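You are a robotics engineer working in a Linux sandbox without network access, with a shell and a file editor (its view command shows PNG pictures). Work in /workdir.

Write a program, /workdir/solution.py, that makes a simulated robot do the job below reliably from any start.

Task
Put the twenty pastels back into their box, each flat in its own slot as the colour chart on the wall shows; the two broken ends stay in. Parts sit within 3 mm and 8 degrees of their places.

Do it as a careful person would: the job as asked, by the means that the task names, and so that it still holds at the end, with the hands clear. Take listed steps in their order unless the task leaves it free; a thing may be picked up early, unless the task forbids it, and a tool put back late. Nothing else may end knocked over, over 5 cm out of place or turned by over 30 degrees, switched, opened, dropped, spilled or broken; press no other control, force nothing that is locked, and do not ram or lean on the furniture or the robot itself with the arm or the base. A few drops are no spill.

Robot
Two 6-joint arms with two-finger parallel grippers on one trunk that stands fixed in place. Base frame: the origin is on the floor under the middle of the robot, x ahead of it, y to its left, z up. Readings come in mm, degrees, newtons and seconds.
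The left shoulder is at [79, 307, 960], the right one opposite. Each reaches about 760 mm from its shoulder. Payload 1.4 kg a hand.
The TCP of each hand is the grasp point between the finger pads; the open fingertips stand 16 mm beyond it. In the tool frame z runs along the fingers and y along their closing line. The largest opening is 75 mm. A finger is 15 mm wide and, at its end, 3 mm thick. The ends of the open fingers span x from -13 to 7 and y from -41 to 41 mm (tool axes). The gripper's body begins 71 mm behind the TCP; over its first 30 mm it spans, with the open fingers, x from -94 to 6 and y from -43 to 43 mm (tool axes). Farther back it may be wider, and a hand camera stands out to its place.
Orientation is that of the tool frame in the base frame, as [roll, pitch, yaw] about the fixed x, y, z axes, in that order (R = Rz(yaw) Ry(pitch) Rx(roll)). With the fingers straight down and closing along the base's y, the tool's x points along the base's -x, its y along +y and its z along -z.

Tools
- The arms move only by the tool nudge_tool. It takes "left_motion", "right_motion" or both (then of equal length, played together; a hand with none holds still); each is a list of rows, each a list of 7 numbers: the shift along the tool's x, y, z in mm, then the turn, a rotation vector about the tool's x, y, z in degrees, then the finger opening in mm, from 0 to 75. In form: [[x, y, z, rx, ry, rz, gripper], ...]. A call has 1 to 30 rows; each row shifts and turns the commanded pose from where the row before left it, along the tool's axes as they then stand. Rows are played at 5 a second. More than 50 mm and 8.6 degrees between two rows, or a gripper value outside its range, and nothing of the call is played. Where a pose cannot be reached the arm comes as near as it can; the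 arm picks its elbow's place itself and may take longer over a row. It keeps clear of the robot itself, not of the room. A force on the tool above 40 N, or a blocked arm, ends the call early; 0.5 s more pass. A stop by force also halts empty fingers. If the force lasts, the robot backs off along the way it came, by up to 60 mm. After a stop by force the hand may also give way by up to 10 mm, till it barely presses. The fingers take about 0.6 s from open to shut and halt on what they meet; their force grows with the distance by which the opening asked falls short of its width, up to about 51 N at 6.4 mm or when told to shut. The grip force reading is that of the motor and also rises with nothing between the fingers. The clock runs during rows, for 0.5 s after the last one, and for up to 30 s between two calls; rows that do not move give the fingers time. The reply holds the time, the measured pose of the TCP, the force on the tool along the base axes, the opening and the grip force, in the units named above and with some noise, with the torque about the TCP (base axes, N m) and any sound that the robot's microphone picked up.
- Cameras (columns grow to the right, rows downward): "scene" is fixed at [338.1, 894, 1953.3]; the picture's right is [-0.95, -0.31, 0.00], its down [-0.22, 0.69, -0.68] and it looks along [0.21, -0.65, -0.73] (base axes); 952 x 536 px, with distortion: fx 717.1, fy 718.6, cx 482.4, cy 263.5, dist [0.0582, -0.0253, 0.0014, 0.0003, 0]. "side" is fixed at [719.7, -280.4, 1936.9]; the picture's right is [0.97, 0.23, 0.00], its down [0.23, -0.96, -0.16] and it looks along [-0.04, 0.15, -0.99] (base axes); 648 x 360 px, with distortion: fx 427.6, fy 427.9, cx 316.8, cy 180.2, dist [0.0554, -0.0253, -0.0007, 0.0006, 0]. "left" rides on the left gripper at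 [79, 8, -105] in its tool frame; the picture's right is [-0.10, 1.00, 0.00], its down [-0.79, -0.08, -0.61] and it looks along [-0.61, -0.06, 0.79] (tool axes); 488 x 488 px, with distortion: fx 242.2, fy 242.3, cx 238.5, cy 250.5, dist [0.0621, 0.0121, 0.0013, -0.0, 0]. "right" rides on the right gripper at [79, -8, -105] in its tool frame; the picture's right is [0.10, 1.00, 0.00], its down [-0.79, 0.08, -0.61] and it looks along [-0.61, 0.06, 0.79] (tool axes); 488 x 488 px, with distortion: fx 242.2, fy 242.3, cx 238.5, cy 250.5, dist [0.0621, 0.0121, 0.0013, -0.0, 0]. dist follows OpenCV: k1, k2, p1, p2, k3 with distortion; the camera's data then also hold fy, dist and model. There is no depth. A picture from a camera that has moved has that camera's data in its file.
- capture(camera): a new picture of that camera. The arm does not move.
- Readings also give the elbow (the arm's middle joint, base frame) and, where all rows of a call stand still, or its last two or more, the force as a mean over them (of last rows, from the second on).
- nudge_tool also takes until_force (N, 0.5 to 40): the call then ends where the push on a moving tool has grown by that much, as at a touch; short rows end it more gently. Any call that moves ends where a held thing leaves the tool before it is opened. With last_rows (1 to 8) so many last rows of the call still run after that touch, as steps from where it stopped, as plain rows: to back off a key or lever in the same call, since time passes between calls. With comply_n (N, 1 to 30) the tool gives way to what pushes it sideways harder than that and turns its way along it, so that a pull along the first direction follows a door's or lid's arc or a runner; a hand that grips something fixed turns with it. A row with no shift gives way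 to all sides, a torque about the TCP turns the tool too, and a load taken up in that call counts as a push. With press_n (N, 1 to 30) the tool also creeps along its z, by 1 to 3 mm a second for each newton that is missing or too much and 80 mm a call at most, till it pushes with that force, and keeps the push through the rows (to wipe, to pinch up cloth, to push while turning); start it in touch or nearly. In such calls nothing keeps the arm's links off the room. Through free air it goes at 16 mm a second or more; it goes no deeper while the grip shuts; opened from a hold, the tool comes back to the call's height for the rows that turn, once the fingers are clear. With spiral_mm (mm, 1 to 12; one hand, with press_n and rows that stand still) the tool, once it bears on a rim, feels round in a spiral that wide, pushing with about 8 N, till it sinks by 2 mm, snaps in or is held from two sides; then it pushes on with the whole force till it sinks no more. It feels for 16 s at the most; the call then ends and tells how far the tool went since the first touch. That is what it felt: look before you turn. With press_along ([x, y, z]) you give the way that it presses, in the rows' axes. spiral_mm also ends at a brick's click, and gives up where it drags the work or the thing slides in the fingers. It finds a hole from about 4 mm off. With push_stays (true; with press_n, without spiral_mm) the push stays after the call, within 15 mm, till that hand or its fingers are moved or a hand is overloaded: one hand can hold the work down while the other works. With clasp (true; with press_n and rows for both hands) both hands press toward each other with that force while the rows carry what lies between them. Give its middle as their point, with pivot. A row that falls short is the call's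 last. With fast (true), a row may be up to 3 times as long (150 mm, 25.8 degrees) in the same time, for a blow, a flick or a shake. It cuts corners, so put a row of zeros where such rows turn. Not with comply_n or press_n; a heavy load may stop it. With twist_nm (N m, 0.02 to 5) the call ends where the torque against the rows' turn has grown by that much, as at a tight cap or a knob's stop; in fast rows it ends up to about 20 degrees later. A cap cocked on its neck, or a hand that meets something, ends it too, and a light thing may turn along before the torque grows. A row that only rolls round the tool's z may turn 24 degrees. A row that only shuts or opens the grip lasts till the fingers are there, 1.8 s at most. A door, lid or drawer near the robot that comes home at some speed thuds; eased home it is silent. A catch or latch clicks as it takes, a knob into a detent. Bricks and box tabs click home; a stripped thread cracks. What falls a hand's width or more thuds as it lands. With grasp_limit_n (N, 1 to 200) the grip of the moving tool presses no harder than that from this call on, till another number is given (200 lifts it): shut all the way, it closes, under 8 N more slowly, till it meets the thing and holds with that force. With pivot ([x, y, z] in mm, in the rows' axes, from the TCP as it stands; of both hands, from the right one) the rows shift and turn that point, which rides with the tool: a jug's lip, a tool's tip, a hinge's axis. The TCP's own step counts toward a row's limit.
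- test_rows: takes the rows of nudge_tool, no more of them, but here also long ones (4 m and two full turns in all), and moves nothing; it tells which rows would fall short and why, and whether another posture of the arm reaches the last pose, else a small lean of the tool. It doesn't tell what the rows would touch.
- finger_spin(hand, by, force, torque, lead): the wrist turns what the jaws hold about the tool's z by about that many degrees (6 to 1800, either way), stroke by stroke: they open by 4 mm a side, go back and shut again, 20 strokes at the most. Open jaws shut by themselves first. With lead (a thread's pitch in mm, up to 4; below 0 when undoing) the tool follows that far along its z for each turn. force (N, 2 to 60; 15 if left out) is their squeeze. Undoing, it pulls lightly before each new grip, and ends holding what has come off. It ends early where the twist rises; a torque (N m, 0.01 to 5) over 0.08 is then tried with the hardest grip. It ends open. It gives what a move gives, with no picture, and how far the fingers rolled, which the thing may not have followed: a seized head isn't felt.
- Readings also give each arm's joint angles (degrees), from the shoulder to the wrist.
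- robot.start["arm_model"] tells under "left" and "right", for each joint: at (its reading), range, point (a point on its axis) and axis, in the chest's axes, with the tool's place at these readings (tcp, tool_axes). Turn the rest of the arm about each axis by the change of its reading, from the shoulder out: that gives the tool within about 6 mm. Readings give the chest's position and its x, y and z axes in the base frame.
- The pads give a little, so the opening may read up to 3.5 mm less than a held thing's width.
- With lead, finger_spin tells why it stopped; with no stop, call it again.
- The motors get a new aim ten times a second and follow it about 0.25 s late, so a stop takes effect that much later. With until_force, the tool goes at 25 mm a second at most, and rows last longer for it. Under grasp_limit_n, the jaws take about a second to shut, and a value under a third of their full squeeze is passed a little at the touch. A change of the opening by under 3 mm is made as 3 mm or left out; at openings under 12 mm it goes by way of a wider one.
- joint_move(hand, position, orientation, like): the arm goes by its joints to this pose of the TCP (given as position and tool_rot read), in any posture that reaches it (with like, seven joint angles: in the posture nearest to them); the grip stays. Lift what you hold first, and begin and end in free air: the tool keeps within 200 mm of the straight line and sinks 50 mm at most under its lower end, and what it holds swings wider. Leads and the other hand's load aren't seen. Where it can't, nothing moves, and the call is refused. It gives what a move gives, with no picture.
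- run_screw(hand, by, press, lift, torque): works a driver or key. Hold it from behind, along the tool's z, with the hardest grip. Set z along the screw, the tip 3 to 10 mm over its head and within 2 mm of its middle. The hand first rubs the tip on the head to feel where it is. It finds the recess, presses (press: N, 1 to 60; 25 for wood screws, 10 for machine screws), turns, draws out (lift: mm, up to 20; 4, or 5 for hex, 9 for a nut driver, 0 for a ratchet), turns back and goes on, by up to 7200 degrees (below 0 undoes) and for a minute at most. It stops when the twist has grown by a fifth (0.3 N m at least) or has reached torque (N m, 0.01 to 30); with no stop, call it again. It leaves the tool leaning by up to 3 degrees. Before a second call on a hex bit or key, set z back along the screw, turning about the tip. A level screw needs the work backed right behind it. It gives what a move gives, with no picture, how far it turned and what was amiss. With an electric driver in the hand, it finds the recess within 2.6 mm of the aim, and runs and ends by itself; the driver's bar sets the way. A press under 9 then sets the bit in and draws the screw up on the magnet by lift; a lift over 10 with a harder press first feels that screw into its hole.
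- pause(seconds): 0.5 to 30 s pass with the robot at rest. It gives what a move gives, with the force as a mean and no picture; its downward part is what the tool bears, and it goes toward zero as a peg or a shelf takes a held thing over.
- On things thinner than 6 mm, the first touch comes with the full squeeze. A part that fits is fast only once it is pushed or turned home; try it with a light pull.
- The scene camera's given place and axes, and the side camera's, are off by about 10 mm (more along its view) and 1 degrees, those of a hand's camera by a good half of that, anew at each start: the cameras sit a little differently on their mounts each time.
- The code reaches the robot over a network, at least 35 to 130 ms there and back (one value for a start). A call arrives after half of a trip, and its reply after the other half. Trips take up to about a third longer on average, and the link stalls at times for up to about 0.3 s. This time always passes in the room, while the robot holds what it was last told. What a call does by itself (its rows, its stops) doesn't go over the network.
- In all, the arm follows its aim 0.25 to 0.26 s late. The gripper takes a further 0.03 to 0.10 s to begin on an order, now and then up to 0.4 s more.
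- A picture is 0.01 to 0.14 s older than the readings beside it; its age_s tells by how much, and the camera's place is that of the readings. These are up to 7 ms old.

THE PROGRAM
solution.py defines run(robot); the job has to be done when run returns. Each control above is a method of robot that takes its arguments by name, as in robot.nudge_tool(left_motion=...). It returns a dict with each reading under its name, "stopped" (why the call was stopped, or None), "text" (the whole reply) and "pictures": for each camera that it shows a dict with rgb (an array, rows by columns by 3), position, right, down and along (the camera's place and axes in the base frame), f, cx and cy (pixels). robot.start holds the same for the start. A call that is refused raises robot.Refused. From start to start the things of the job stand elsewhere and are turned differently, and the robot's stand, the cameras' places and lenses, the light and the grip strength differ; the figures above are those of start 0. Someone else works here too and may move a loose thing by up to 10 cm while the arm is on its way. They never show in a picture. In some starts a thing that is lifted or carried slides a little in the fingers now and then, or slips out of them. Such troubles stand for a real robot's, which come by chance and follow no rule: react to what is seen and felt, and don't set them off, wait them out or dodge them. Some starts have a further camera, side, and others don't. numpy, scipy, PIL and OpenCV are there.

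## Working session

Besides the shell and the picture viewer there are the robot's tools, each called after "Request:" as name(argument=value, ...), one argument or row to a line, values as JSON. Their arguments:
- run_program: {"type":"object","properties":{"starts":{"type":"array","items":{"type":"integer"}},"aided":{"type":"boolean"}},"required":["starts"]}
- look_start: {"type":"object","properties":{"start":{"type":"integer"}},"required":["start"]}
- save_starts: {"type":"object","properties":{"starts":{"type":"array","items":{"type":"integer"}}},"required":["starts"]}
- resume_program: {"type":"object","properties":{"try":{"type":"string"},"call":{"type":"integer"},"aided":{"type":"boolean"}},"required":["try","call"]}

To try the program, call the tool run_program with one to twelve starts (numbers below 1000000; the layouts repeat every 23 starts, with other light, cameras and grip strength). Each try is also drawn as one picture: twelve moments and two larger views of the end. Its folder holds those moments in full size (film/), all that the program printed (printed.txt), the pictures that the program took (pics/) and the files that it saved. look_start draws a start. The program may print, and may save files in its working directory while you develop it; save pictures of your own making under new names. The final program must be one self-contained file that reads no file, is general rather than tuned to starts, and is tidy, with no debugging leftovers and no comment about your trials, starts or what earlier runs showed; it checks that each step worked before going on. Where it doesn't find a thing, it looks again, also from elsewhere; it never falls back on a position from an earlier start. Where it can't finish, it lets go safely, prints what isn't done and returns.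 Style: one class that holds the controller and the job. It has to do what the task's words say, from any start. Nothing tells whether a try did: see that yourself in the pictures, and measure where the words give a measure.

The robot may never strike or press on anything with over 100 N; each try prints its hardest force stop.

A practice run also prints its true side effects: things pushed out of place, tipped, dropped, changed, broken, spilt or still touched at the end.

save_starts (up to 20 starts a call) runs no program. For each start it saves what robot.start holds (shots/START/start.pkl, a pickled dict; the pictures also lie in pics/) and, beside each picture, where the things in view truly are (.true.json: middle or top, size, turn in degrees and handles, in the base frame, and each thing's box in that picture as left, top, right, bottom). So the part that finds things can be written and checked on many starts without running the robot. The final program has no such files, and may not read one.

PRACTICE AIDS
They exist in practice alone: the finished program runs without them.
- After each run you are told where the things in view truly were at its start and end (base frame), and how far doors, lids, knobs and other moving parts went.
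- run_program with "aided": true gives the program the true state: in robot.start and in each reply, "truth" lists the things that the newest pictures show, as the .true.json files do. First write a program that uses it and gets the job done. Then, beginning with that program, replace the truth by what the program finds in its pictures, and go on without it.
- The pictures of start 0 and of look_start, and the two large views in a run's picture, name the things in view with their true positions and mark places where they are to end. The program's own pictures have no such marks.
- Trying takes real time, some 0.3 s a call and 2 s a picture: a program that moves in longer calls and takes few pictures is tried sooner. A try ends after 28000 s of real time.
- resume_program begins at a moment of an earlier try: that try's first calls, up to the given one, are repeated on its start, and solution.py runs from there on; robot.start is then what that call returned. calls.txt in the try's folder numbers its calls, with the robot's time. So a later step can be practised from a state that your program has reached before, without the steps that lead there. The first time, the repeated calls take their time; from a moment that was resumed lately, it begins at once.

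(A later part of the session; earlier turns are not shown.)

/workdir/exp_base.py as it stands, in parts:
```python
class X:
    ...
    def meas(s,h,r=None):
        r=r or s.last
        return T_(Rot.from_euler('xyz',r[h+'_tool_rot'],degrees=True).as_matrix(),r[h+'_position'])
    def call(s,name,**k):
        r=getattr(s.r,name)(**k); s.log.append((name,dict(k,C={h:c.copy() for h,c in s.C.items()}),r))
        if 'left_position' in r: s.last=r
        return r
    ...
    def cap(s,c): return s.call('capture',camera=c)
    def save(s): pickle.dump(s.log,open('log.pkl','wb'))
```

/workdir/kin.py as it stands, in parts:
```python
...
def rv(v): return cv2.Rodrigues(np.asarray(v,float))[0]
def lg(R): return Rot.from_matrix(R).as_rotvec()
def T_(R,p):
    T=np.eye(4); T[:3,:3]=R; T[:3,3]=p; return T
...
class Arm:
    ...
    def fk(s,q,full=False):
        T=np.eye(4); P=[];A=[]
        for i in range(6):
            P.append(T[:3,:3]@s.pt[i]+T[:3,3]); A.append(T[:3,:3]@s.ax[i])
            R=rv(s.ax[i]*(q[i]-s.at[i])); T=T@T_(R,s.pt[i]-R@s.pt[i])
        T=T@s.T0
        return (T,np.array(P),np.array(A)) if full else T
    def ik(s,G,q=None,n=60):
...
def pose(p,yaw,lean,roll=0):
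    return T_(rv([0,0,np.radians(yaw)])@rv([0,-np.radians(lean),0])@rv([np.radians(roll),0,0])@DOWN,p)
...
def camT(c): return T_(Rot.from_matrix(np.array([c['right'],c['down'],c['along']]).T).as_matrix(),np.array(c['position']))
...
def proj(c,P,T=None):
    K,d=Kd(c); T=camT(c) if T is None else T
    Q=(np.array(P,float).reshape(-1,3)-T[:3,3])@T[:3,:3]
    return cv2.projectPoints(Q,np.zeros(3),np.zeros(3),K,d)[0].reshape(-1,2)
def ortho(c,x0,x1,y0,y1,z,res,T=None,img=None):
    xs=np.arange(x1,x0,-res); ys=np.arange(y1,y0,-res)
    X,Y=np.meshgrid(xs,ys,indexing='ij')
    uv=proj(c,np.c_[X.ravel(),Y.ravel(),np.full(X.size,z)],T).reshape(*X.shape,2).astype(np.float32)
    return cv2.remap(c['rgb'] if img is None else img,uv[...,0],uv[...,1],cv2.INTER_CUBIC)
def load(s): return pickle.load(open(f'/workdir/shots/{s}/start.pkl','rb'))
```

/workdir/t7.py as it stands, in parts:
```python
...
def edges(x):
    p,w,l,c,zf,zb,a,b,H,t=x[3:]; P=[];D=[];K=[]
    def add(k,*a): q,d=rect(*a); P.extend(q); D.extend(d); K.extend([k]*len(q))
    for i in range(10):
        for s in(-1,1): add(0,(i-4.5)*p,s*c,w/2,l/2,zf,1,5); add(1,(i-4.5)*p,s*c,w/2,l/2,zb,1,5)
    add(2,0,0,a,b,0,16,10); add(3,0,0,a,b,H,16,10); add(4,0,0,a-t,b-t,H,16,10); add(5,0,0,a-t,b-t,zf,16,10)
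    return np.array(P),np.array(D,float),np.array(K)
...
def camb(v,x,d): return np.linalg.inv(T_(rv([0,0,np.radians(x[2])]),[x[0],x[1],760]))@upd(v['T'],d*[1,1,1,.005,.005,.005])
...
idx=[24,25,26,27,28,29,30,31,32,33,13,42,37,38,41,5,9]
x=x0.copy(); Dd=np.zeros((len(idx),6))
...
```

View /workdir/v/a.png

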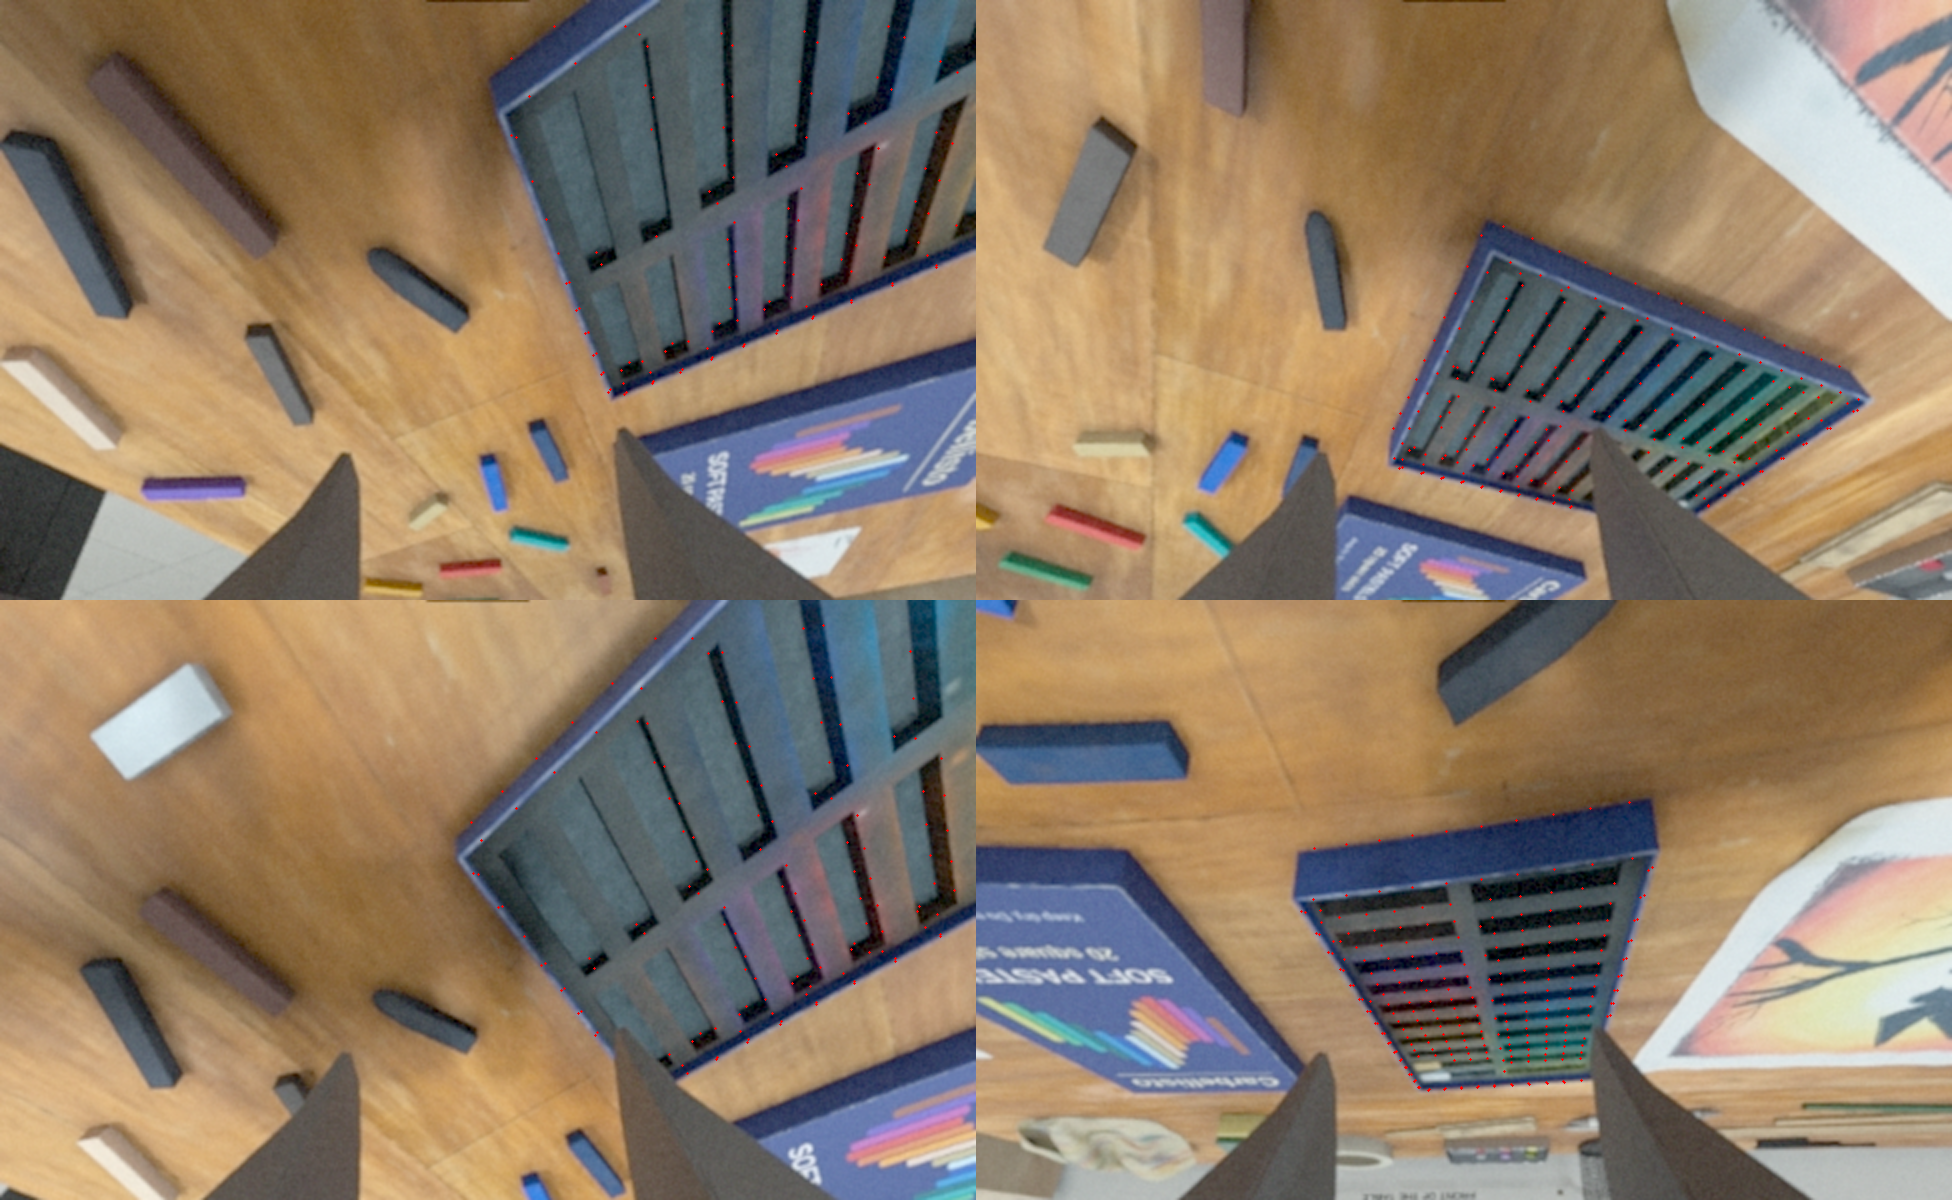

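```bash
cd /workdir; sed -i 's/^x0=.*/x0=np.array([638,48.6,2.66,19.88,10.2,54,31,16,7.9,103.3,64.5,22,1.5])/; s/^for R in .*/for R in (6,5,4,3,3,2,2,2):/' t7.py; sed -i 's/im=c\[.rgb.\].astype(np.float32)/im=(c["rgb"].astype(np.float32)\/60)**GAM*60\/GAM/; s/^names=/GAM=float(sys.argv[1]); names=/' t7.py
cat >> t7.py <<'E'
P,D,K=edges(x)
for i,d,m in zip(idx,Dd,Ms):
    T=camb(V[i],x,d); r=((proj(V[i]['c'],P[m[0]],T)-m[1])*m[2]).sum(1)
    p=P[m[0]]; cen=np.c_[(np.floor(p[:,0]/x[3])+.5)*x[3],np.sign(p[:,1])*x[6],p[:,2]]; n=(p-cen)*np.abs(D[m[0]][:,[1,0,2]]); n/=np.linalg.norm(n,axis=1)[:,None]+1e-9
    s=((proj(V[i]['c'],p+n,T)-proj(V[i]['c'],p,T))*m[2]).sum(1); mm=-r/s
    f=lambda sel:'%5.2f(%3d)'%(np.median(mm[sel]) if sel.any() else 0,sel.sum())
    k0=m[3]==0; out_=n[:,1]*np.sign(p[:,1])
    print(i,T[:3,3],'far',f(k0&(n[:,0]>.5)),'near',f(k0&(n[:,0]<-.5)),'Lin',f(k0&(out_<-.5)&(p[:,1]>0)),'Rin',f(k0&(out_<-.5)&(p[:,1]<0)),'Lout',f(k0&(out_>.5)&(p[:,1]>0)),'Rout',f(k0&(out_>.5)&(p[:,1]<0)),'px/mm %.1f'%np.median(abs(s[k0])))
E
python3 t7.py 1 | tail -21; python3 t7.py 2.2 | tail -20 | head -3
python3 - <<'E'
from sfm import *
V=pickle.load(open('sfm17.pkl','rb'))
g=lambda a:(255*(a/255.)**0.5).clip(0,255).astype(np.uint8)
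a=cv2.resize(g(V[40]['c']['rgb'][:200]),None,fx=3.6,fy=3.6,interpolation=cv2.INTER_CUBIC)
b=cv2.resize(g(V[31]['c']['rgb'][:200]),None,fx=3.6,fy=3.6,interpolation=cv2.INTER_CUBIC)
Image.fromarray(np.vstack([a,b])).save('v/a.png')
E
```

```text
2 3146 0.25 [639.35  46.80   2.87  19.98   9.90  58.49  31.46  16.80   8.62 103.51  64.90  22.98   1.18]
2 3142 0.25 [639.27  46.74   2.89  19.97   9.88  58.50  31.43  16.83   8.66 103.49  64.92  22.99   1.17]
['x', 'y', 'yaw', 'pitch', 'w', 'l', 'c', 'zf', 'zb', 'a', 'b', 'H', 't']
[  2.18   1.23   1.05   0.73   1.26   0.35] [ -0.46   0.05   0.49  -1.72  -0.56   0.13]
24 [-106.59 165.29 173.89] far  0.01( 57) near  0.24( 14) Lin -0.05(  7) Rin  0.00(  0) Lout  0.00(  0) Rout  0.00(  0) px/mm 1.1
25 [-97.94 127.23 185.33] far  0.03( 33) near  0.39( 10) Lin -0.04(  6) Rin  0.00(  0) Lout  0.00(  0) Rout  0.00(  0) px/mm 1.5
26 [-183.61 154.20 196.99] far  0.02( 77) near -0.02( 32) Lin -0.55(  8) Rin -2.07(  1) Lout  0.00(  0) Rout  0.00(  0) px/mm 0.6
27 [-180.24 113.80 155.89] far -0.38( 72) near -0.41( 44) Lin -0.07(  9) Rin  0.00(  0) Lout  0.00(  0) Rout  0.00(  0) px/mm 0.6
28 [-159.53 143.36 198.02] far  0.01( 82) near  0.00( 28) Lin -0.37(  9) Rin  0.00(  0) Lout  0.00(  0) Rout  0.00(  0) px/mm 0.7
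29 [-220.48 111.89 196.21] far -0.41( 47) near -0.71( 16) Lin  0.22(  5) Rin  0.00(  0) Lout  0.00(  0) Rout  0.00(  0) px/mm 0.6
30 [-93.66 128.03 169.52] far  0.07( 29) near  0.34(  8) Lin  0.16(  5) Rin  0.00(  0) Lout  0.00(  0) Rout  0.00(  0) px/mm 1.9
31 [-83.69 100.71 183.65] far -0.02( 36) near  0.62(  5) Lin  0.03(  6) Rin  0.00(  0) Lout  0.00(  0) Rout  0.00(  2) px/mm 1.9
32 [-229.66 107.82 192.10] far -0.41( 50) near -0.21( 22) Lin  0.24(  4) Rin  0.00(  0) Lout  0.00(  0) Rout  0.00(  0) px/mm 0.5
33 [-117.58 137.71 173.14] far  0.00( 43) near  0.02( 10) Lin -0.03(  6) Rin  0.00(  0) Lout  0.00(  0) Rout  0.00(  0) px/mm 1.3
13 [-123.50 298.55 245.99] far  0.02( 26) near  0.02(  9) Lin  0.00(  0) Rin  0.00(  0) Lout  0.00(  0) Rout  0.00(  0) px/mm 0.6
42 [-132.35 150.28 148.16] far  0.02( 84) near -0.00( 43) Lin -0.57( 10) Rin -2.10(  1) Lout  0.00(  0) Rout  0.00(  0) px/mm 0.8
37 [-241.35  20.08 156.41] far -0.03( 84) near  0.02( 77) Lin -0.04(  9) Rin  0.00(  0) Lout  0.00(  0) Rout  0.26(  2) px/mm 0.5
38 [-205.45  14.05 127.21] far -0.01( 85) near  0.00( 73) Lin -0.07(  8) Rin  0.00(  0) Lout  0.00(  0) Rout  0.23(  4) px/mm 0.6
41 [-196.79  85.12 108.68] far -0.17( 70) near  0.01( 66) Lin  0.39(  6) Rin  0.00(  0) Lout  0.00(  0) Rout  0.00(  0) px/mm 0.5
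5 [-229.63  65.65 179.02] far -0.00( 44) near -0.04( 25) Lin  0.58(  2) Rin  0.00(  0) Lout  0.00(  0) Rout  0.24(  5) px/mm 0.6
9 [-291.72  44.87 183.72] far -0.37( 13) near  0.39(  8) Lin -0.10(  3) Rin  0.00(  0) Lout  0.00(  0) Rout  0.00(  0) px/mm 0.6
2 2974 0.25 [639.45  47.66   2.73  20.07  10.84  59.69  31.21  15.95   6.64 104.56  65.28  22.60   1.75]
['x', 'y', 'yaw', 'pitch', 'w', 'l', 'c', 'zf', 'zb', 'a', 'b', 'H', 't']
[  0.59   0.63   0.63   0.29   0.59   0.38] [ -0.15   0.16   0.11  -0.99  -0.67   0.03]
```

View /workdir/v/a.png

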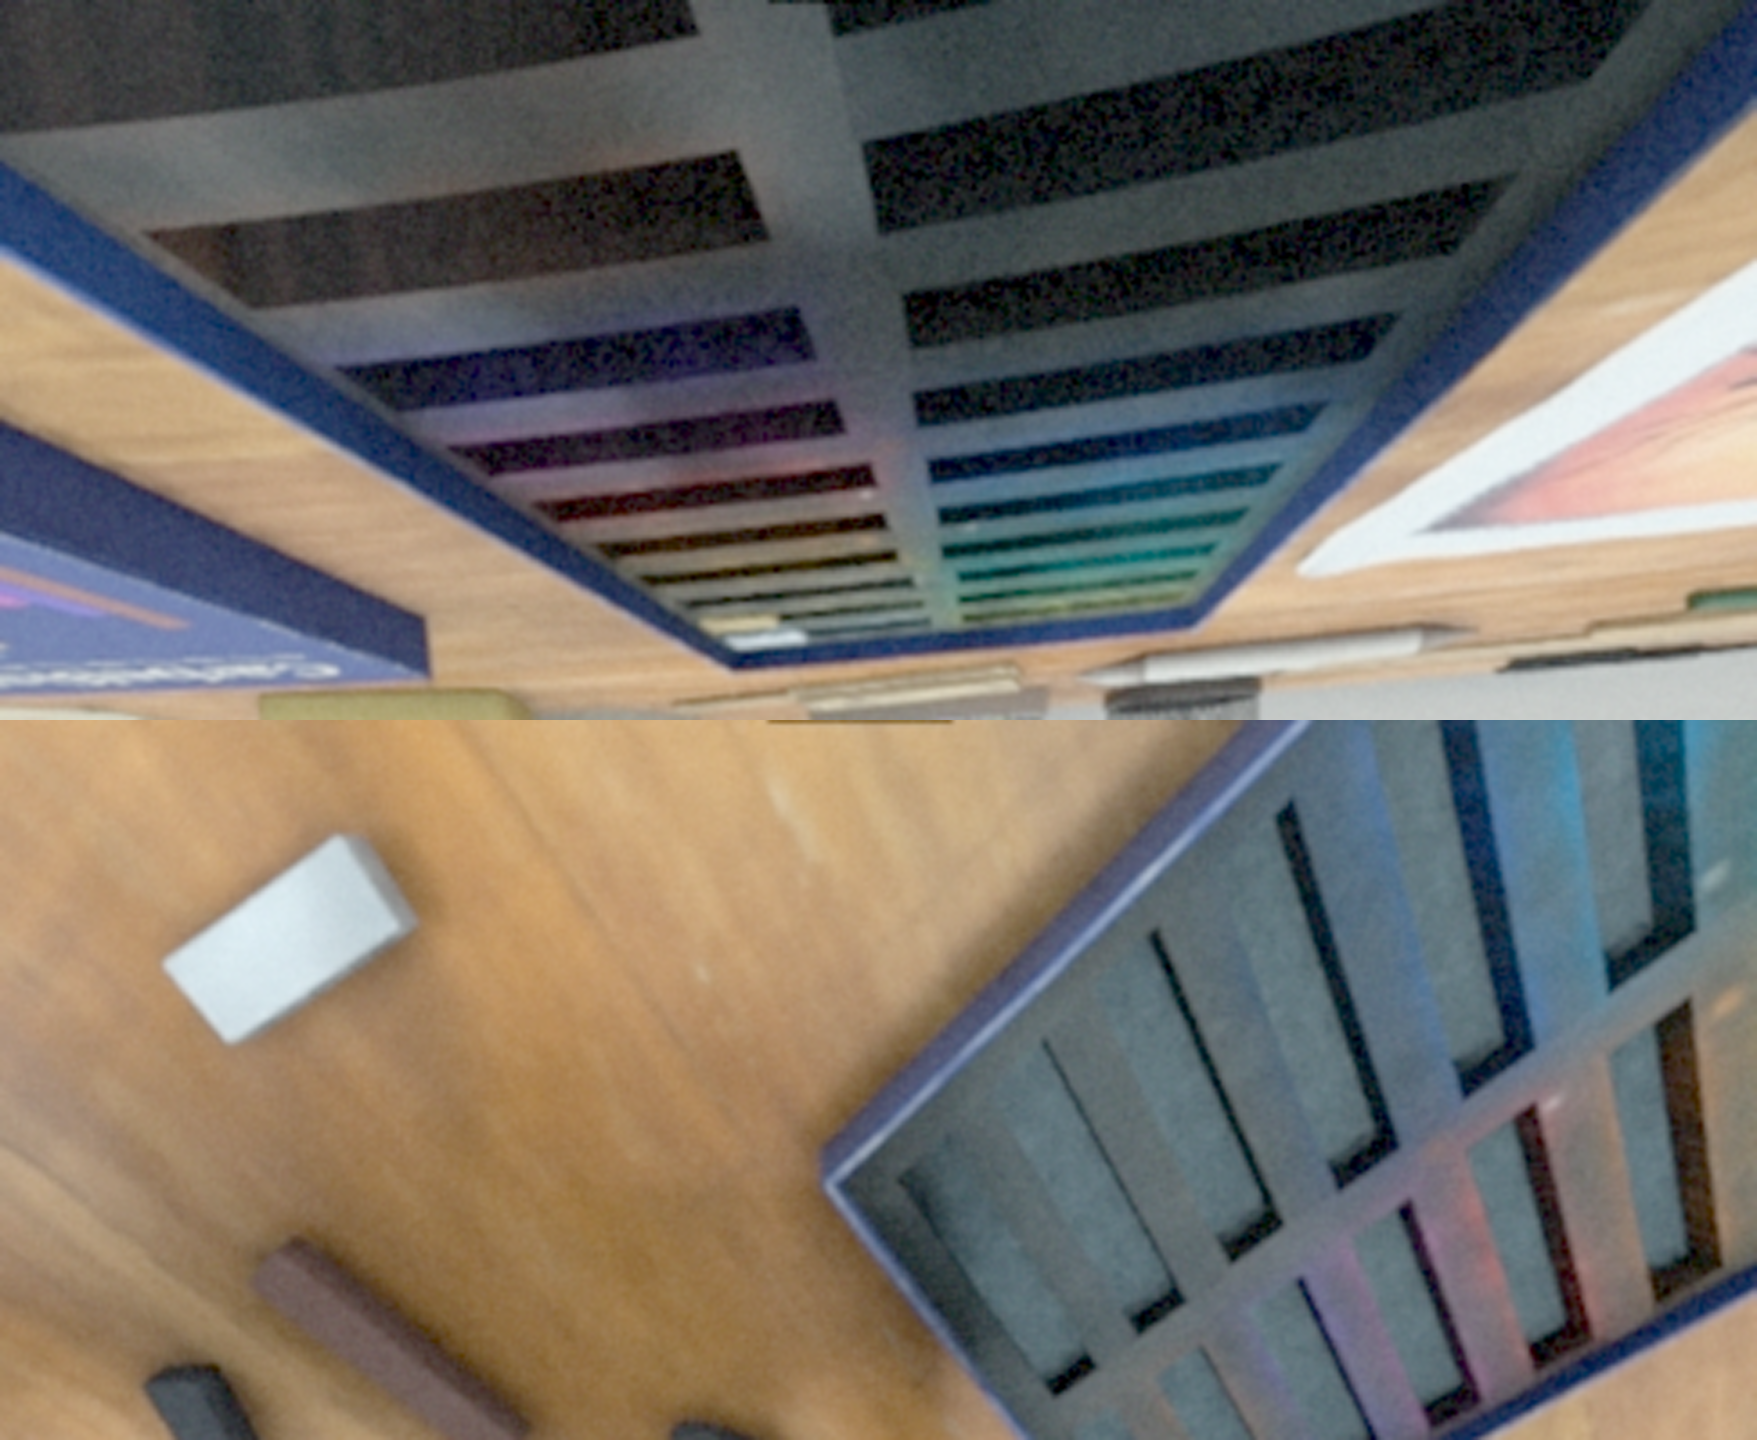

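```bash
cd /workdir; sed -i 's/^idx=.*/idx=[24,25,26,27,28,29,30,31,32,33,13,42,37,38,39,40,41,5,9]/; s/^x0=.*/x0=np.array([638.5,48.6,2.7,20,11,54,31,16,7,104.3,65.2,22.5,1.5])/' t7.py; sed -i '/^P,D,K=edges(x)$/,$d' t7.py
cat >> t7.py <<'E'
out=[]
for i in (40,39,38,31,25):
    a=idx.index(i); T=camb(V[i],x,Dd[a]); g=(255*(V[i]['c']['rgb']/255.)**0.5).astype(np.uint8)
    im=ortho(V[i]['c'],-110,10,-75,75,x[7],0.25,T,g)
    for y in range(-70,71,10): cv2.line(im,(int((75-y)*4),0),(int((75-y)*4),480 if y in(0,) else 20),(255,255,0))
    out.append(im)
    if i in (40,39,38):
        lin=((V[i]['c']['rgb']/255.)**2.2).sum(2).astype(np.float32); o=ortho(V[i]['c'],-110,110,-75,75,x[7],0.1,T,lin)
        for u in ((-30,-10,10) if i==40 else (-70,-50,-30)):
            k=int((110-u)*10); pr=o[k-25:k+25].mean(0); gr=cv2.GaussianBlur(np.gradient(pr)[None],(0,0),5)[0]; ys=75-np.arange(len(pr))*.1
            f=lambda lo,hi,s:ys[(ys>lo)&(ys<hi)][(s*gr[(ys>lo)&(ys<hi)]).argmax()]
            j=int((75-30)*10) if i!=40 else 900; pr2=o[:,j-80:j+80].mean(1); g2=cv2.GaussianBlur(np.gradient(pr2)[None],(0,0),5)[0]; us=110-np.arange(len(pr2))*.1
            f2=lambda lo,hi,s:us[(us>lo)&(us<hi)][(s*g2[(us>lo)&(us<hi)]).argmax()]
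            print(i,u,np.array([f(54,62,-1),f(0,9,1),f(-9,0,-1),f(-62,-54,1)]),'width %.2f'%(f2(u,u+9,-1)-f2(u-9,u,1)))
out.append(out[0]*0)
Image.fromarray(np.vstack([np.hstack(out[:3]),np.hstack(out[3:])])).save('v/a.png')
E
python3 t7.py 2.2 | tail -13
```

```text
2 3390 0.24 [639.37  47.83   2.71  20.08  10.86  59.50  31.20  15.95   6.65 104.52  65.20  22.55   1.71]
2 3397 0.25 [639.48  47.86   2.70  20.09  10.87  59.57  31.23  15.96   6.62 104.56  65.20  22.57   1.72]
['x', 'y', 'yaw', 'pitch', 'w', 'l', 'c', 'zf', 'zb', 'a', 'b', 'H', 't']
[  0.64   0.82   0.59   0.31   0.63   0.40] [ -0.09   0.16   0.15  -0.76  -0.69  -0.02]
40 -30 [ 57.30   1.50  -7.40 -61.10] width 11.10
40 -10 [ 57.00   1.90  -5.70 -61.00] width 11.10
40 10 [ 57.70   2.10  -6.20 -60.90] width 11.00
39 -70 [ 56.70   1.20  -8.10 -61.20] width 11.50
39 -50 [ 57.40   2.20  -7.90 -61.30] width 11.40
39 -30 [ 57.20   1.30  -7.60 -61.30] width 11.30
38 -70 [ 56.50   1.00  -8.30 -61.10] width 10.90
38 -50 [ 57.20   2.20  -8.00 -61.00] width 11.20
38 -30 [ 57.10   1.30  -7.60 -61.30] width 11.40
```

View /workdir/v/a.png

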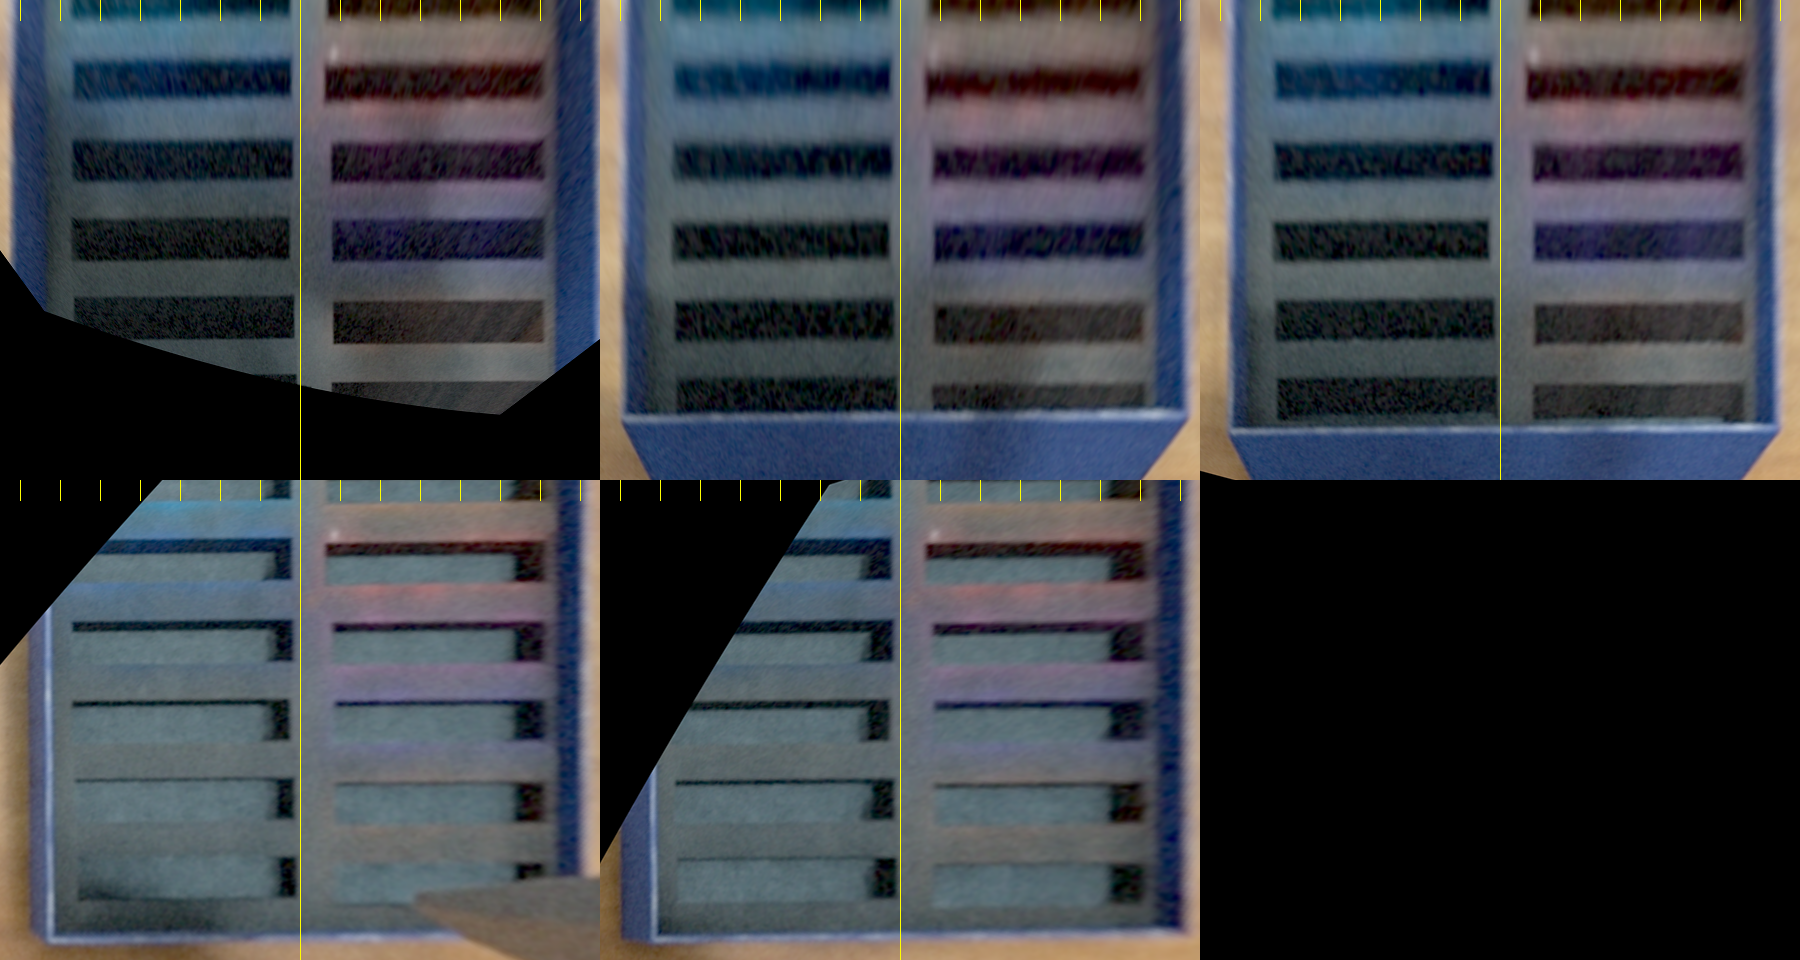

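```bash
cd /workdir
cat > t4.py <<'E'
from sfm import *
V=pickle.load(open('sfm17.pkl','rb')); st=load(17); A=Arm(st,'left')
V=[v for v in V if v['cnt']>1000]
X0=np.linalg.inv(V[0]['M'])@camT(V[0]['c'])
def grav(q):
    T,P,Ax=A.fk(q,True)
    ms=[(1.3,(P[1]+P[2])/2,2),(1.0,(P[2]+P[3])/2,3),(0.45,P[3]+(P[5]-P[3])*.3,4),(0.4,P[5],5),(0.6,(T@[-35,0,-90,1])[:3],6)]
    return np.array([sum(m*np.cross(c-P[i],[0,0,-9.81e-3])@Ax[i] for m,c,n in ms if i<n) for i in range(6)])
for v in V: v['g']=grav(v['q']); v['lag']=np.degrees(v['q']-v['qc'])
qm=np.mean([v['q'] for v in V],0); gm=np.mean([v['g'] for v in V],0)
import copy
G=dict(off=6,mount=6,gauge=4,flex=6,back=6,tilt=2,gain=6,link=18,axis=18,sin=12,gsign=6)
def model(p,v):
    z=lambda k:p.get(k,np.zeros(G[k]))
    dq=z('off')+z('flex')*(v['g']-gm)*.3+z('back')*np.tanh(v['lag']/0.3)+z('gain')*(v['q']-qm)+z('sin')[:6]*np.sin(v['q'])+z('sin')[6:]*np.cos(v['q'])+z('gsign')*np.tanh(v['g']/.05)
    B=copy.copy(A); B.pt=A.pt+z('link').reshape(6,3); a=A.ax+z('axis').reshape(6,3)*.01; B.ax=a/np.linalg.norm(a,axis=1)[:,None]
    T=B.fk(v['q']+np.radians(dq))@X0@T_(rv(np.radians(z('mount')[3:])),z('mount')[:3]); g=z('gauge')
    T=T_(np.eye(3),[60+g[0],300+g[1],920])@T_(rv(np.radians([*z('tilt'),g[2]])),[0,0,0])@T_(np.eye(3),[-60,-300,-920])@T
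    T[:3,3]=(T[:3,3]-[450,150,760])*(1+g[3]/100)+[450,150,760]
    return T
def r1(p,v):
    T=model(p,v); return np.r_[v['T'][:3,3]-T[:3,3],np.degrees(lg(v['T'][:3,:3]@T[:3,:3].T))]
for ex in ('','tilt','flex','gain','link','axis','sin','gsign','tilt flex','tilt flex gain','tilt flex gsign'):
    use=['off','mount','gauge','back']+ex.split(); un=lambda x:dict(zip(use,np.split(x,np.cumsum([G[k] for k in use])[:-1])))
    f=lambda x:np.r_[np.concatenate([r1(un(x),v)*[1,1,1,4,4,4] for v in V]),x*0.1]
    x=least_squares(f,np.zeros(sum(G[k] for k in use)),max_nfev=6).x
    R=np.array([r1(un(x),v) for v in V]); print(ex.ljust(16),R.std(0),[un(x)[k] for k in ex.split() if G[k]<=6],un(x)['gauge'][3])
E
python3 t4.py; python3 -c "
from PIL import Image
im=Image.open('runs/004_start17/film.png'); print(im.size); im.crop((0,im.size[1]//2,im.size[0],im.size[1])).save('v/a.png')"
```

```text
                 [  0.59   0.48   0.87   0.16   0.13   0.12] [] 0.6429137507622495
tilt             [  0.52   0.50   0.55   0.07   0.10   0.09] [array([  0.23,  -0.73])] 0.656893936096476
flex             [  0.51   0.44   0.73   0.15   0.11   0.13] [array([ -0.00,   0.26,   0.32,   0.09,  -1.08,   0.62])] 0.6174872387732652
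gain             [  0.52   0.43   0.72   0.15   0.11   0.12] [array([  0.16,   0.65,   0.07,  -0.08,  -0.00,  -0.06])] 0.39399536841268307
link             [  0.48   0.44   0.63   0.15   0.13   0.12] [] 0.6941440431432062
axis             [  0.53   0.44   0.53   0.08   0.10   0.08] [] 0.7876431683766064
sin              [  0.46   0.42   0.71   0.15   0.12   0.11] [] 0.5190925752644088
gsign            [  0.56   0.47   0.88   0.16   0.12   0.12] [array([ -0.00,   0.08,  -0.04,   0.05,  -0.03,   1.53])] 0.6744789534289355
tilt flex        [  0.49   0.46   0.42   0.06   0.08   0.09] [array([  0.12,  -0.80]), array([  0.00,   0.21,   0.08,   0.44,   1.82,   0.54])] 0.624526947629738
tilt flex gain   [  0.43   0.45   0.36   0.06   0.07   0.09] [array([  0.13,  -0.79]), array([ -0.00,  -0.60,   1.35,  -0.29,  -3.74,   0.67]), array([  0.03,   1.66,   0.19,  -0.08,  -1.03,  -0.03])] 0.6113826727707405
tilt flex gsign  [  0.45   0.44   0.42   0.06   0.09   0.09] [array([  0.12,  -0.80]), array([  0.00,   0.22,  -0.00,  -0.23,   2.19,   0.03]), array([ -0.00,   0.31,   0.07,   0.06,  -0.02,   1.72])] 0.6287149624392094
(1280, 1000)
```

View /workdir/v/a.png

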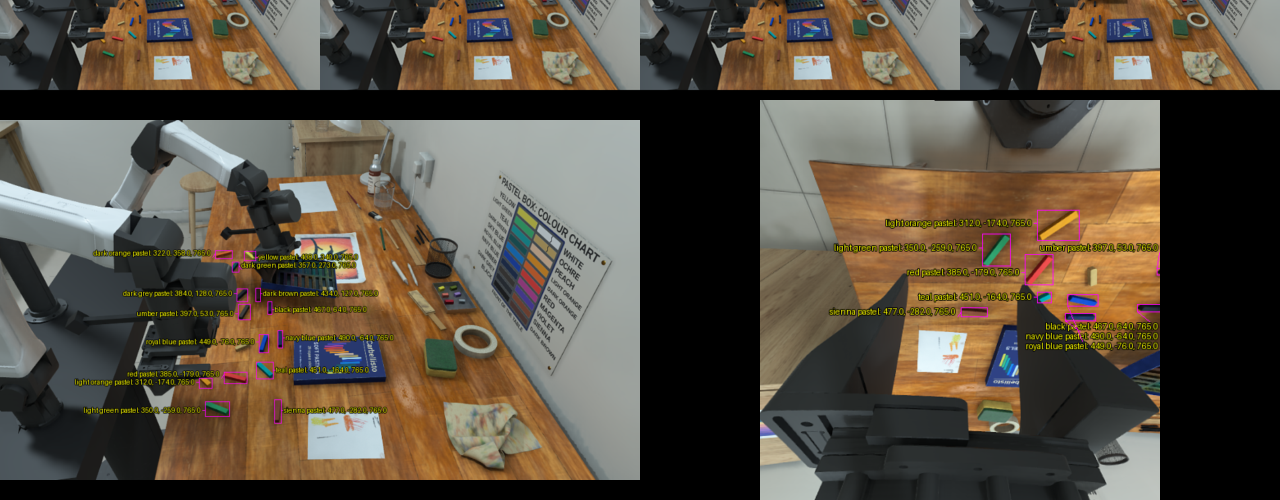

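```bash
cd /workdir; python3 - <<'E'
import pickle
seen={}
for p in ('003','004'):
  L=pickle.load(open(f'runs/{p}_start17/log.pkl','rb'))
  for n,k,r in L[:200]:
    t=r.get('truth')
    if isinstance(t,dict): t=t.get('things',t)
    for a in (t or []): seen.setdefault(a['name'],a)
for k,a in seen.items(): print({x:y for x,y in a.items() if x not in('box','tilt')} if 'pastel' not in k[-6:] or len(k.split())>0 and k.split()[0] in('light','peach','ochre','white','black') else (k,a['size']))
E
```

```text
{'name': 'black pastel', 'centre': [475.0, 64.0, 765.0], 'size': [46.0, 10.0, 10.0], 'yaw': 114.0, 'foot_top_z': [760.0, 770.0]}
('dark grey pastel', [53.0, 10.0, 10.0])
('umber pastel', [53.0, 10.0, 10.0])
('navy blue pastel', [54.0, 10.0, 10.0])
('royal blue pastel', [53.0, 10.0, 10.0])
('sky blue pastel', [54.0, 10.0, 10.0])
('dark green pastel', [55.0, 10.0, 10.0])
('teal pastel', [52.0, 10.0, 10.0])
{'name': 'light green pastel', 'centre': [350.0, -259.0, 765.0], 'size': [53.0, 10.0, 10.0], 'yaw': -31.0, 'foot_top_z': [760.0, 770.0]}
('yellow pastel', [54.0, 10.0, 10.0])
('dark brown pastel', [51.0, 10.0, 10.0])
('sienna pastel', [51.0, 10.0, 10.0])
('violet pastel', [51.0, 10.0, 10.0])
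('magenta pastel', [51.0, 10.0, 10.0])
('red pastel', [53.0, 10.0, 10.0])
('dark orange pastel', [52.0, 10.0, 10.0])
```

```bash
cd /workdir; cat > e3.py <<'E'

SURVEY=[(-22,330,900,0,-10,0),(5,330,900,0,-10,0),(32,340,900,0,-10,0),(50,400,900,0,-8,0),(28,470,900,-15,-3,0),(35,440,850,-95,0,0),(30,360,830,70,0,0),(20,530,830,0,25,0),(10,500,820,-100,0,12),(5,400,850,-70,0,-8),(0,450,860,85,0,0),(-12,450,880,10,0,0)]
def sp(h,az,r,z,ry,lean,roll):
    s=1 if h=='right' else -1
    a=np.radians(az*s); return pose([60+r*np.cos(a),-300*s+r*np.sin(a),z],(az+ry)*s,lean,roll*s)
def jgo(x,h,G,**k):
    A=x.arm[h]; q0,_=A.ik(x.C[h]); q1,e=A.ik(G); assert e<1,e
    n=int(np.ceil(max(np.abs(q1-q0).max()/np.radians(4.5),1))); jrows(x,h,[q0+(q1-q0)*(i+1)/n for i in range(n)]+[q1]*2)
def jrows(x,h,qs,g=75):
    A=x.arm[h]; rows=[]
    for q in qs:
        G=A.fk(q); D=np.linalg.inv(x.C[h])@G; x.C[h]=G
        n=int(max(1,np.ceil(np.linalg.norm(D[:3,3])/48),np.ceil(np.degrees(np.linalg.norm(lg(D[:3,:3])))/8.4))); w=lg(D[:3,:3])
        rows+=[[*map(float,rv(w*i/n).T@D[:3,3]/n),*map(float,np.degrees(w/n)),g] for i in range(n)]
    for i in range(0,len(rows),30): r=x.call('nudge_tool',**{h+'_motion':rows[i:i+30]})
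    if r['stopped']: print(r['stopped'])
    return A.ik(x.meas(h),np.radians(r[h+'_joint angles'])[J])[0]
def dyn(x):
    np.set_printoptions(suppress=True,linewidth=200,formatter={'float':lambda x:f'{x:5.2f}'})
    h='left'; A=x.arm[h]; band=np.radians([.5,1.45,.85,.85,.65,.75])
    jgo(x,h,pose([500,150,830],-90,0)); q=jrows(x,h,[A.ik(x.C[h])[0]]); q=jrows(x,h,[q,q])
    for hold in (1,2):
      for f in (1,1.25,1.5,1.8,2.2):
        D=[]
        for s in (1,1,1,-1,-1,-1):
            q2=jrows(x,h,[q+s*f*band]*hold+[q]); D.append(np.degrees(q2-q)); q=q2
        print('pulse',hold,f,' | '.join(str(d) for d in np.array(D).T))
    rng=np.random.default_rng(0)
    for n in (2,6):
      for i in range(6):
        G=pose([rng.uniform(380,520),rng.uniform(100,300),810],rng.uniform(-90,60),0); q1,_=A.ik(G)
        q0=q1-np.radians([2,3,-2,2,2,2]); jgo(x,h,A.fk(q0-np.radians([1,1,-1,1,1,1])))
        q=jrows(x,h,[q0+(q1-q0)*(k+1)/n for k in range(n)]+[q1]); q2=jrows(x,h,[q1]*2)
        print('appr',n,np.degrees(q-q1),np.degrees(q2-q), x.last['left_wrist_force'])
def run(robot):
    x=X(robot)
    try:
        jgo(x,'left',sp('left',-30,300,950,0,0,0))
        for h in ('right','left'):
            for p in SURVEY: jgo(x,h,sp(h,*p)); x.cap(h)
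            if h=='left' and DYN: dyn(x)
            jgo(x,h,sp(h,-30,300,950,0,0,0))
        x.cap('scene')
    finally: x.save()
E
cat kin.py exp_base.py e3.py > solution.py; echo "DYN=True" >> solution.py; python3 -c "
from solution import *
st=load(0)
for h in ('right','left'):
  A=Arm(st,h)
  for p in SURVEY: q,e=A.ik(sp(h,*p)); print(np.degrees(q).round(),round(e,1))
" | head -12
```

```text
[-22.  34.  81.  75.  90.  -0.] 0.0
[ 5. 34. 81. 75. 90. -0.] 0.0
[32. 36. 77. 76. 90. -0.] 0.0
[50. 51. 52. 85. 90.  0.] 0.0
[27. 72. 11. 88. 89. 14.] 33.0
[29. 42. 78. 61. 90. 89.] 0.0
[ 36.  30. 101.  49.  90. -64.] 0.0
[20. 50. 67. 37. 90. -0.] 0.0
[ 5. 46. 79. 43. 91. 95.] 0.0
[ 1. 44. 74. 69. 93. 66.] 0.0
[  6.  45.  69.  66.  90. -79.] 0.0
[-11.  57.  43.  80.  90.  -9.] 0.0
```

Request:
run_program(
  starts=[0,35],
)

```text
start 0: the program crashed; ended at 12 s after 9 calls; force stops 0; side effects: none; picture: runs/005_start0/film.png
truly, at the start (base frame, mm): black pastel middle [522.0, 9.0, 765.0], turned 21.0 degrees; dark grey pastel middle [420.0, 116.0, 765.0], turned 177.0 degrees; umber pastel middle [564.0, 161.0, 765.0], turned 155.0 degrees; navy blue pastel middle [545.0, 62.0, 765.0], turned -149.0 degrees; royal blue pastel middle [451.0, -322.0, 765.0], turned 9.0 degrees; sky blue pastel middle [571.0, -69.0, 765.0], turned -178.0 degrees; dark green pastel middle [499.0, -62.0, 765.0], turned -151.0 degrees; teal pastel middle [566.0, -366.0, 765.0], turned 138.0 degrees; light green pastel middle [430.0, -264.0, 765.0], turned -147.0 degrees; yellow pastel middle [448.0, 255.0, 765.0], turned 1.0 degrees; dark brown pastel middle [396.0, -41.0, 765.0], turned 116.0 degrees; sienna pastel middle [576.0, -209.0, 765.0], turned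 114.0 degrees; violet pastel middle [604.0, 88.0, 765.0], turned 115.0 degrees; magenta pastel middle [408.0, -176.0, 765.0], turned -162.0 degrees; red pastel middle [529.0, -195.0, 765.0], turned 112.0 degrees; dark orange pastel middle [429.0, 42.0, 765.0], turned 121.0 degrees
truly, at the end (base frame, mm): black pastel middle [522.0, 9.0, 765.0], turned 21.0 degrees; dark grey pastel middle [420.0, 116.0, 765.0], turned 177.0 degrees; umber pastel middle [564.0, 161.0, 765.0], turned 155.0 degrees; navy blue pastel middle [545.0, 62.0, 765.0], turned -149.0 degrees; royal blue pastel middle [451.0, -322.0, 765.0], turned 9.0 degrees; sky blue pastel middle [571.0, -69.0, 765.0], turned -178.0 degrees; dark green pastel middle [499.0, -62.0, 765.0], turned -151.0 degrees; teal pastel middle [566.0, -366.0, 765.0], turned 138.0 degrees; light green pastel middle [430.0, -264.0, 765.0], turned -147.0 degrees; yellow pastel middle [448.0, 255.0, 765.0], turned 1.0 degrees; dark brown pastel middle [396.0, -41.0, 765.0], turned 116.0 degrees; sienna pastel middle [576.0, -209.0, 765.0], turned 114.0 degrees; violet pastel middle [604.0, 88.0, 765.0], turned 115.0 degrees; magenta pastel middle [408.0, -176.0, 765.0], turned -162.0 degrees; red pastel middle [529.0, -195.0, 765.0], turned 112.0 degrees; dark orange pastel middle [429.0, 42.0, 765.0], turned 121.0 degrees
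Traceback (most recent call last):
  File "solution.py", line 117, in run
    for p in SURVEY: jgo(x,h,sp(h,*p)); x.cap(h)
                     ~~~^^^^^^^^^^^^^^
  File "solution.py", line 84, in jgo
    A=x.arm[h]; q0,_=A.ik(x.C[h]); q1,e=A.ik(G); assert e<1,e
                                                        ^^^
AssertionError: 33.014229021960396

start 35: the program crashed; ended at 11 s after 9 calls; force stops 0; side effects: none; picture: runs/005_start35/film.png
truly, at the start (base frame, mm): black pastel middle [550.0, 159.0, 765.0], turned -91.0 degrees; dark grey pastel middle [477.0, 69.0, 765.0], turned 71.0 degrees; umber pastel middle [560.0, 28.0, 765.0], turned -1.0 degrees; navy blue pastel middle [554.0, -298.0, 765.0], turned -147.0 degrees; royal blue pastel middle [492.0, -322.0, 765.0], turned 122.0 degrees; sky blue pastel middle [568.0, -24.0, 765.0], turned -66.0 degrees; dark green pastel middle [393.0, 126.0, 765.0], turned 131.0 degrees; teal pastel middle [424.0, -368.0, 765.0], turned 65.0 degrees; light green pastel middle [458.0, -485.0, 765.0], turned 110.0 degrees; yellow pastel middle [499.0, -145.0, 765.0], turned -20.0 degrees; dark brown pastel middle [573.0, -393.0, 765.0], turned -53.0 degrees; sienna pastel middle [596.0, -476.0, 765.0], turned -69.0 degrees; violet pastel middle [508.0, -20.0, 765.0], turned 80.0 degrees; magenta pastel middle [535.0, 81.0, 765.0], turned 97.0 degrees; red pastel middle [538.0, -462.0, 765.0], turned 116.0 degrees; dark orange pastel middle [453.0, -77.0, 765.0], turned 119.0 degrees
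truly, at the end (base frame, mm): black pastel middle [550.0, 159.0, 765.0], turned -91.0 degrees; dark grey pastel middle [477.0, 69.0, 765.0], turned 71.0 degrees; umber pastel middle [560.0, 28.0, 765.0], turned -1.0 degrees; navy blue pastel middle [554.0, -298.0, 765.0], turned -147.0 degrees; royal blue pastel middle [492.0, -322.0, 765.0], turned 122.0 degrees; sky blue pastel middle [568.0, -24.0, 765.0], turned -66.0 degrees; dark green pastel middle [393.0, 126.0, 765.0], turned 131.0 degrees; teal pastel middle [424.0, -368.0, 765.0], turned 65.0 degrees; light green pastel middle [458.0, -485.0, 765.0], turned 110.0 degrees; yellow pastel middle [499.0, -145.0, 765.0], turned -20.0 degrees; dark brown pastel middle [573.0, -393.0, 765.0], turned -53.0 degrees; sienna pastel middle [596.0, -476.0, 765.0], turned -69.0 degrees; violet pastel middle [508.0, -20.0, 765.0], turned 80.0 degrees; magenta pastel middle [535.0, 81.0, 765.0], turned 97.0 degrees; red pastel middle [538.0, -462.0, 765.0], turned 116.0 degrees; dark orange pastel middle [453.0, -77.0, 765.0], turned 119.0 degrees
Traceback (most recent call last):
  File "solution.py", line 117, in run
    for p in SURVEY: jgo(x,h,sp(h,*p)); x.cap(h)
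                     ~~~^^^^^^^^^^^^^^
  File "solution.py", line 84, in jgo
    A=x.arm[h]; q0,_=A.ik(x.C[h]); q1,e=A.ik(G); assert e<1,e
                                                        ^^^
AssertionError: 78.59932363250641
```

```bash
ls /workdir/runs
```

```text
003_start17
004_start17
005_start0
005_start35
```

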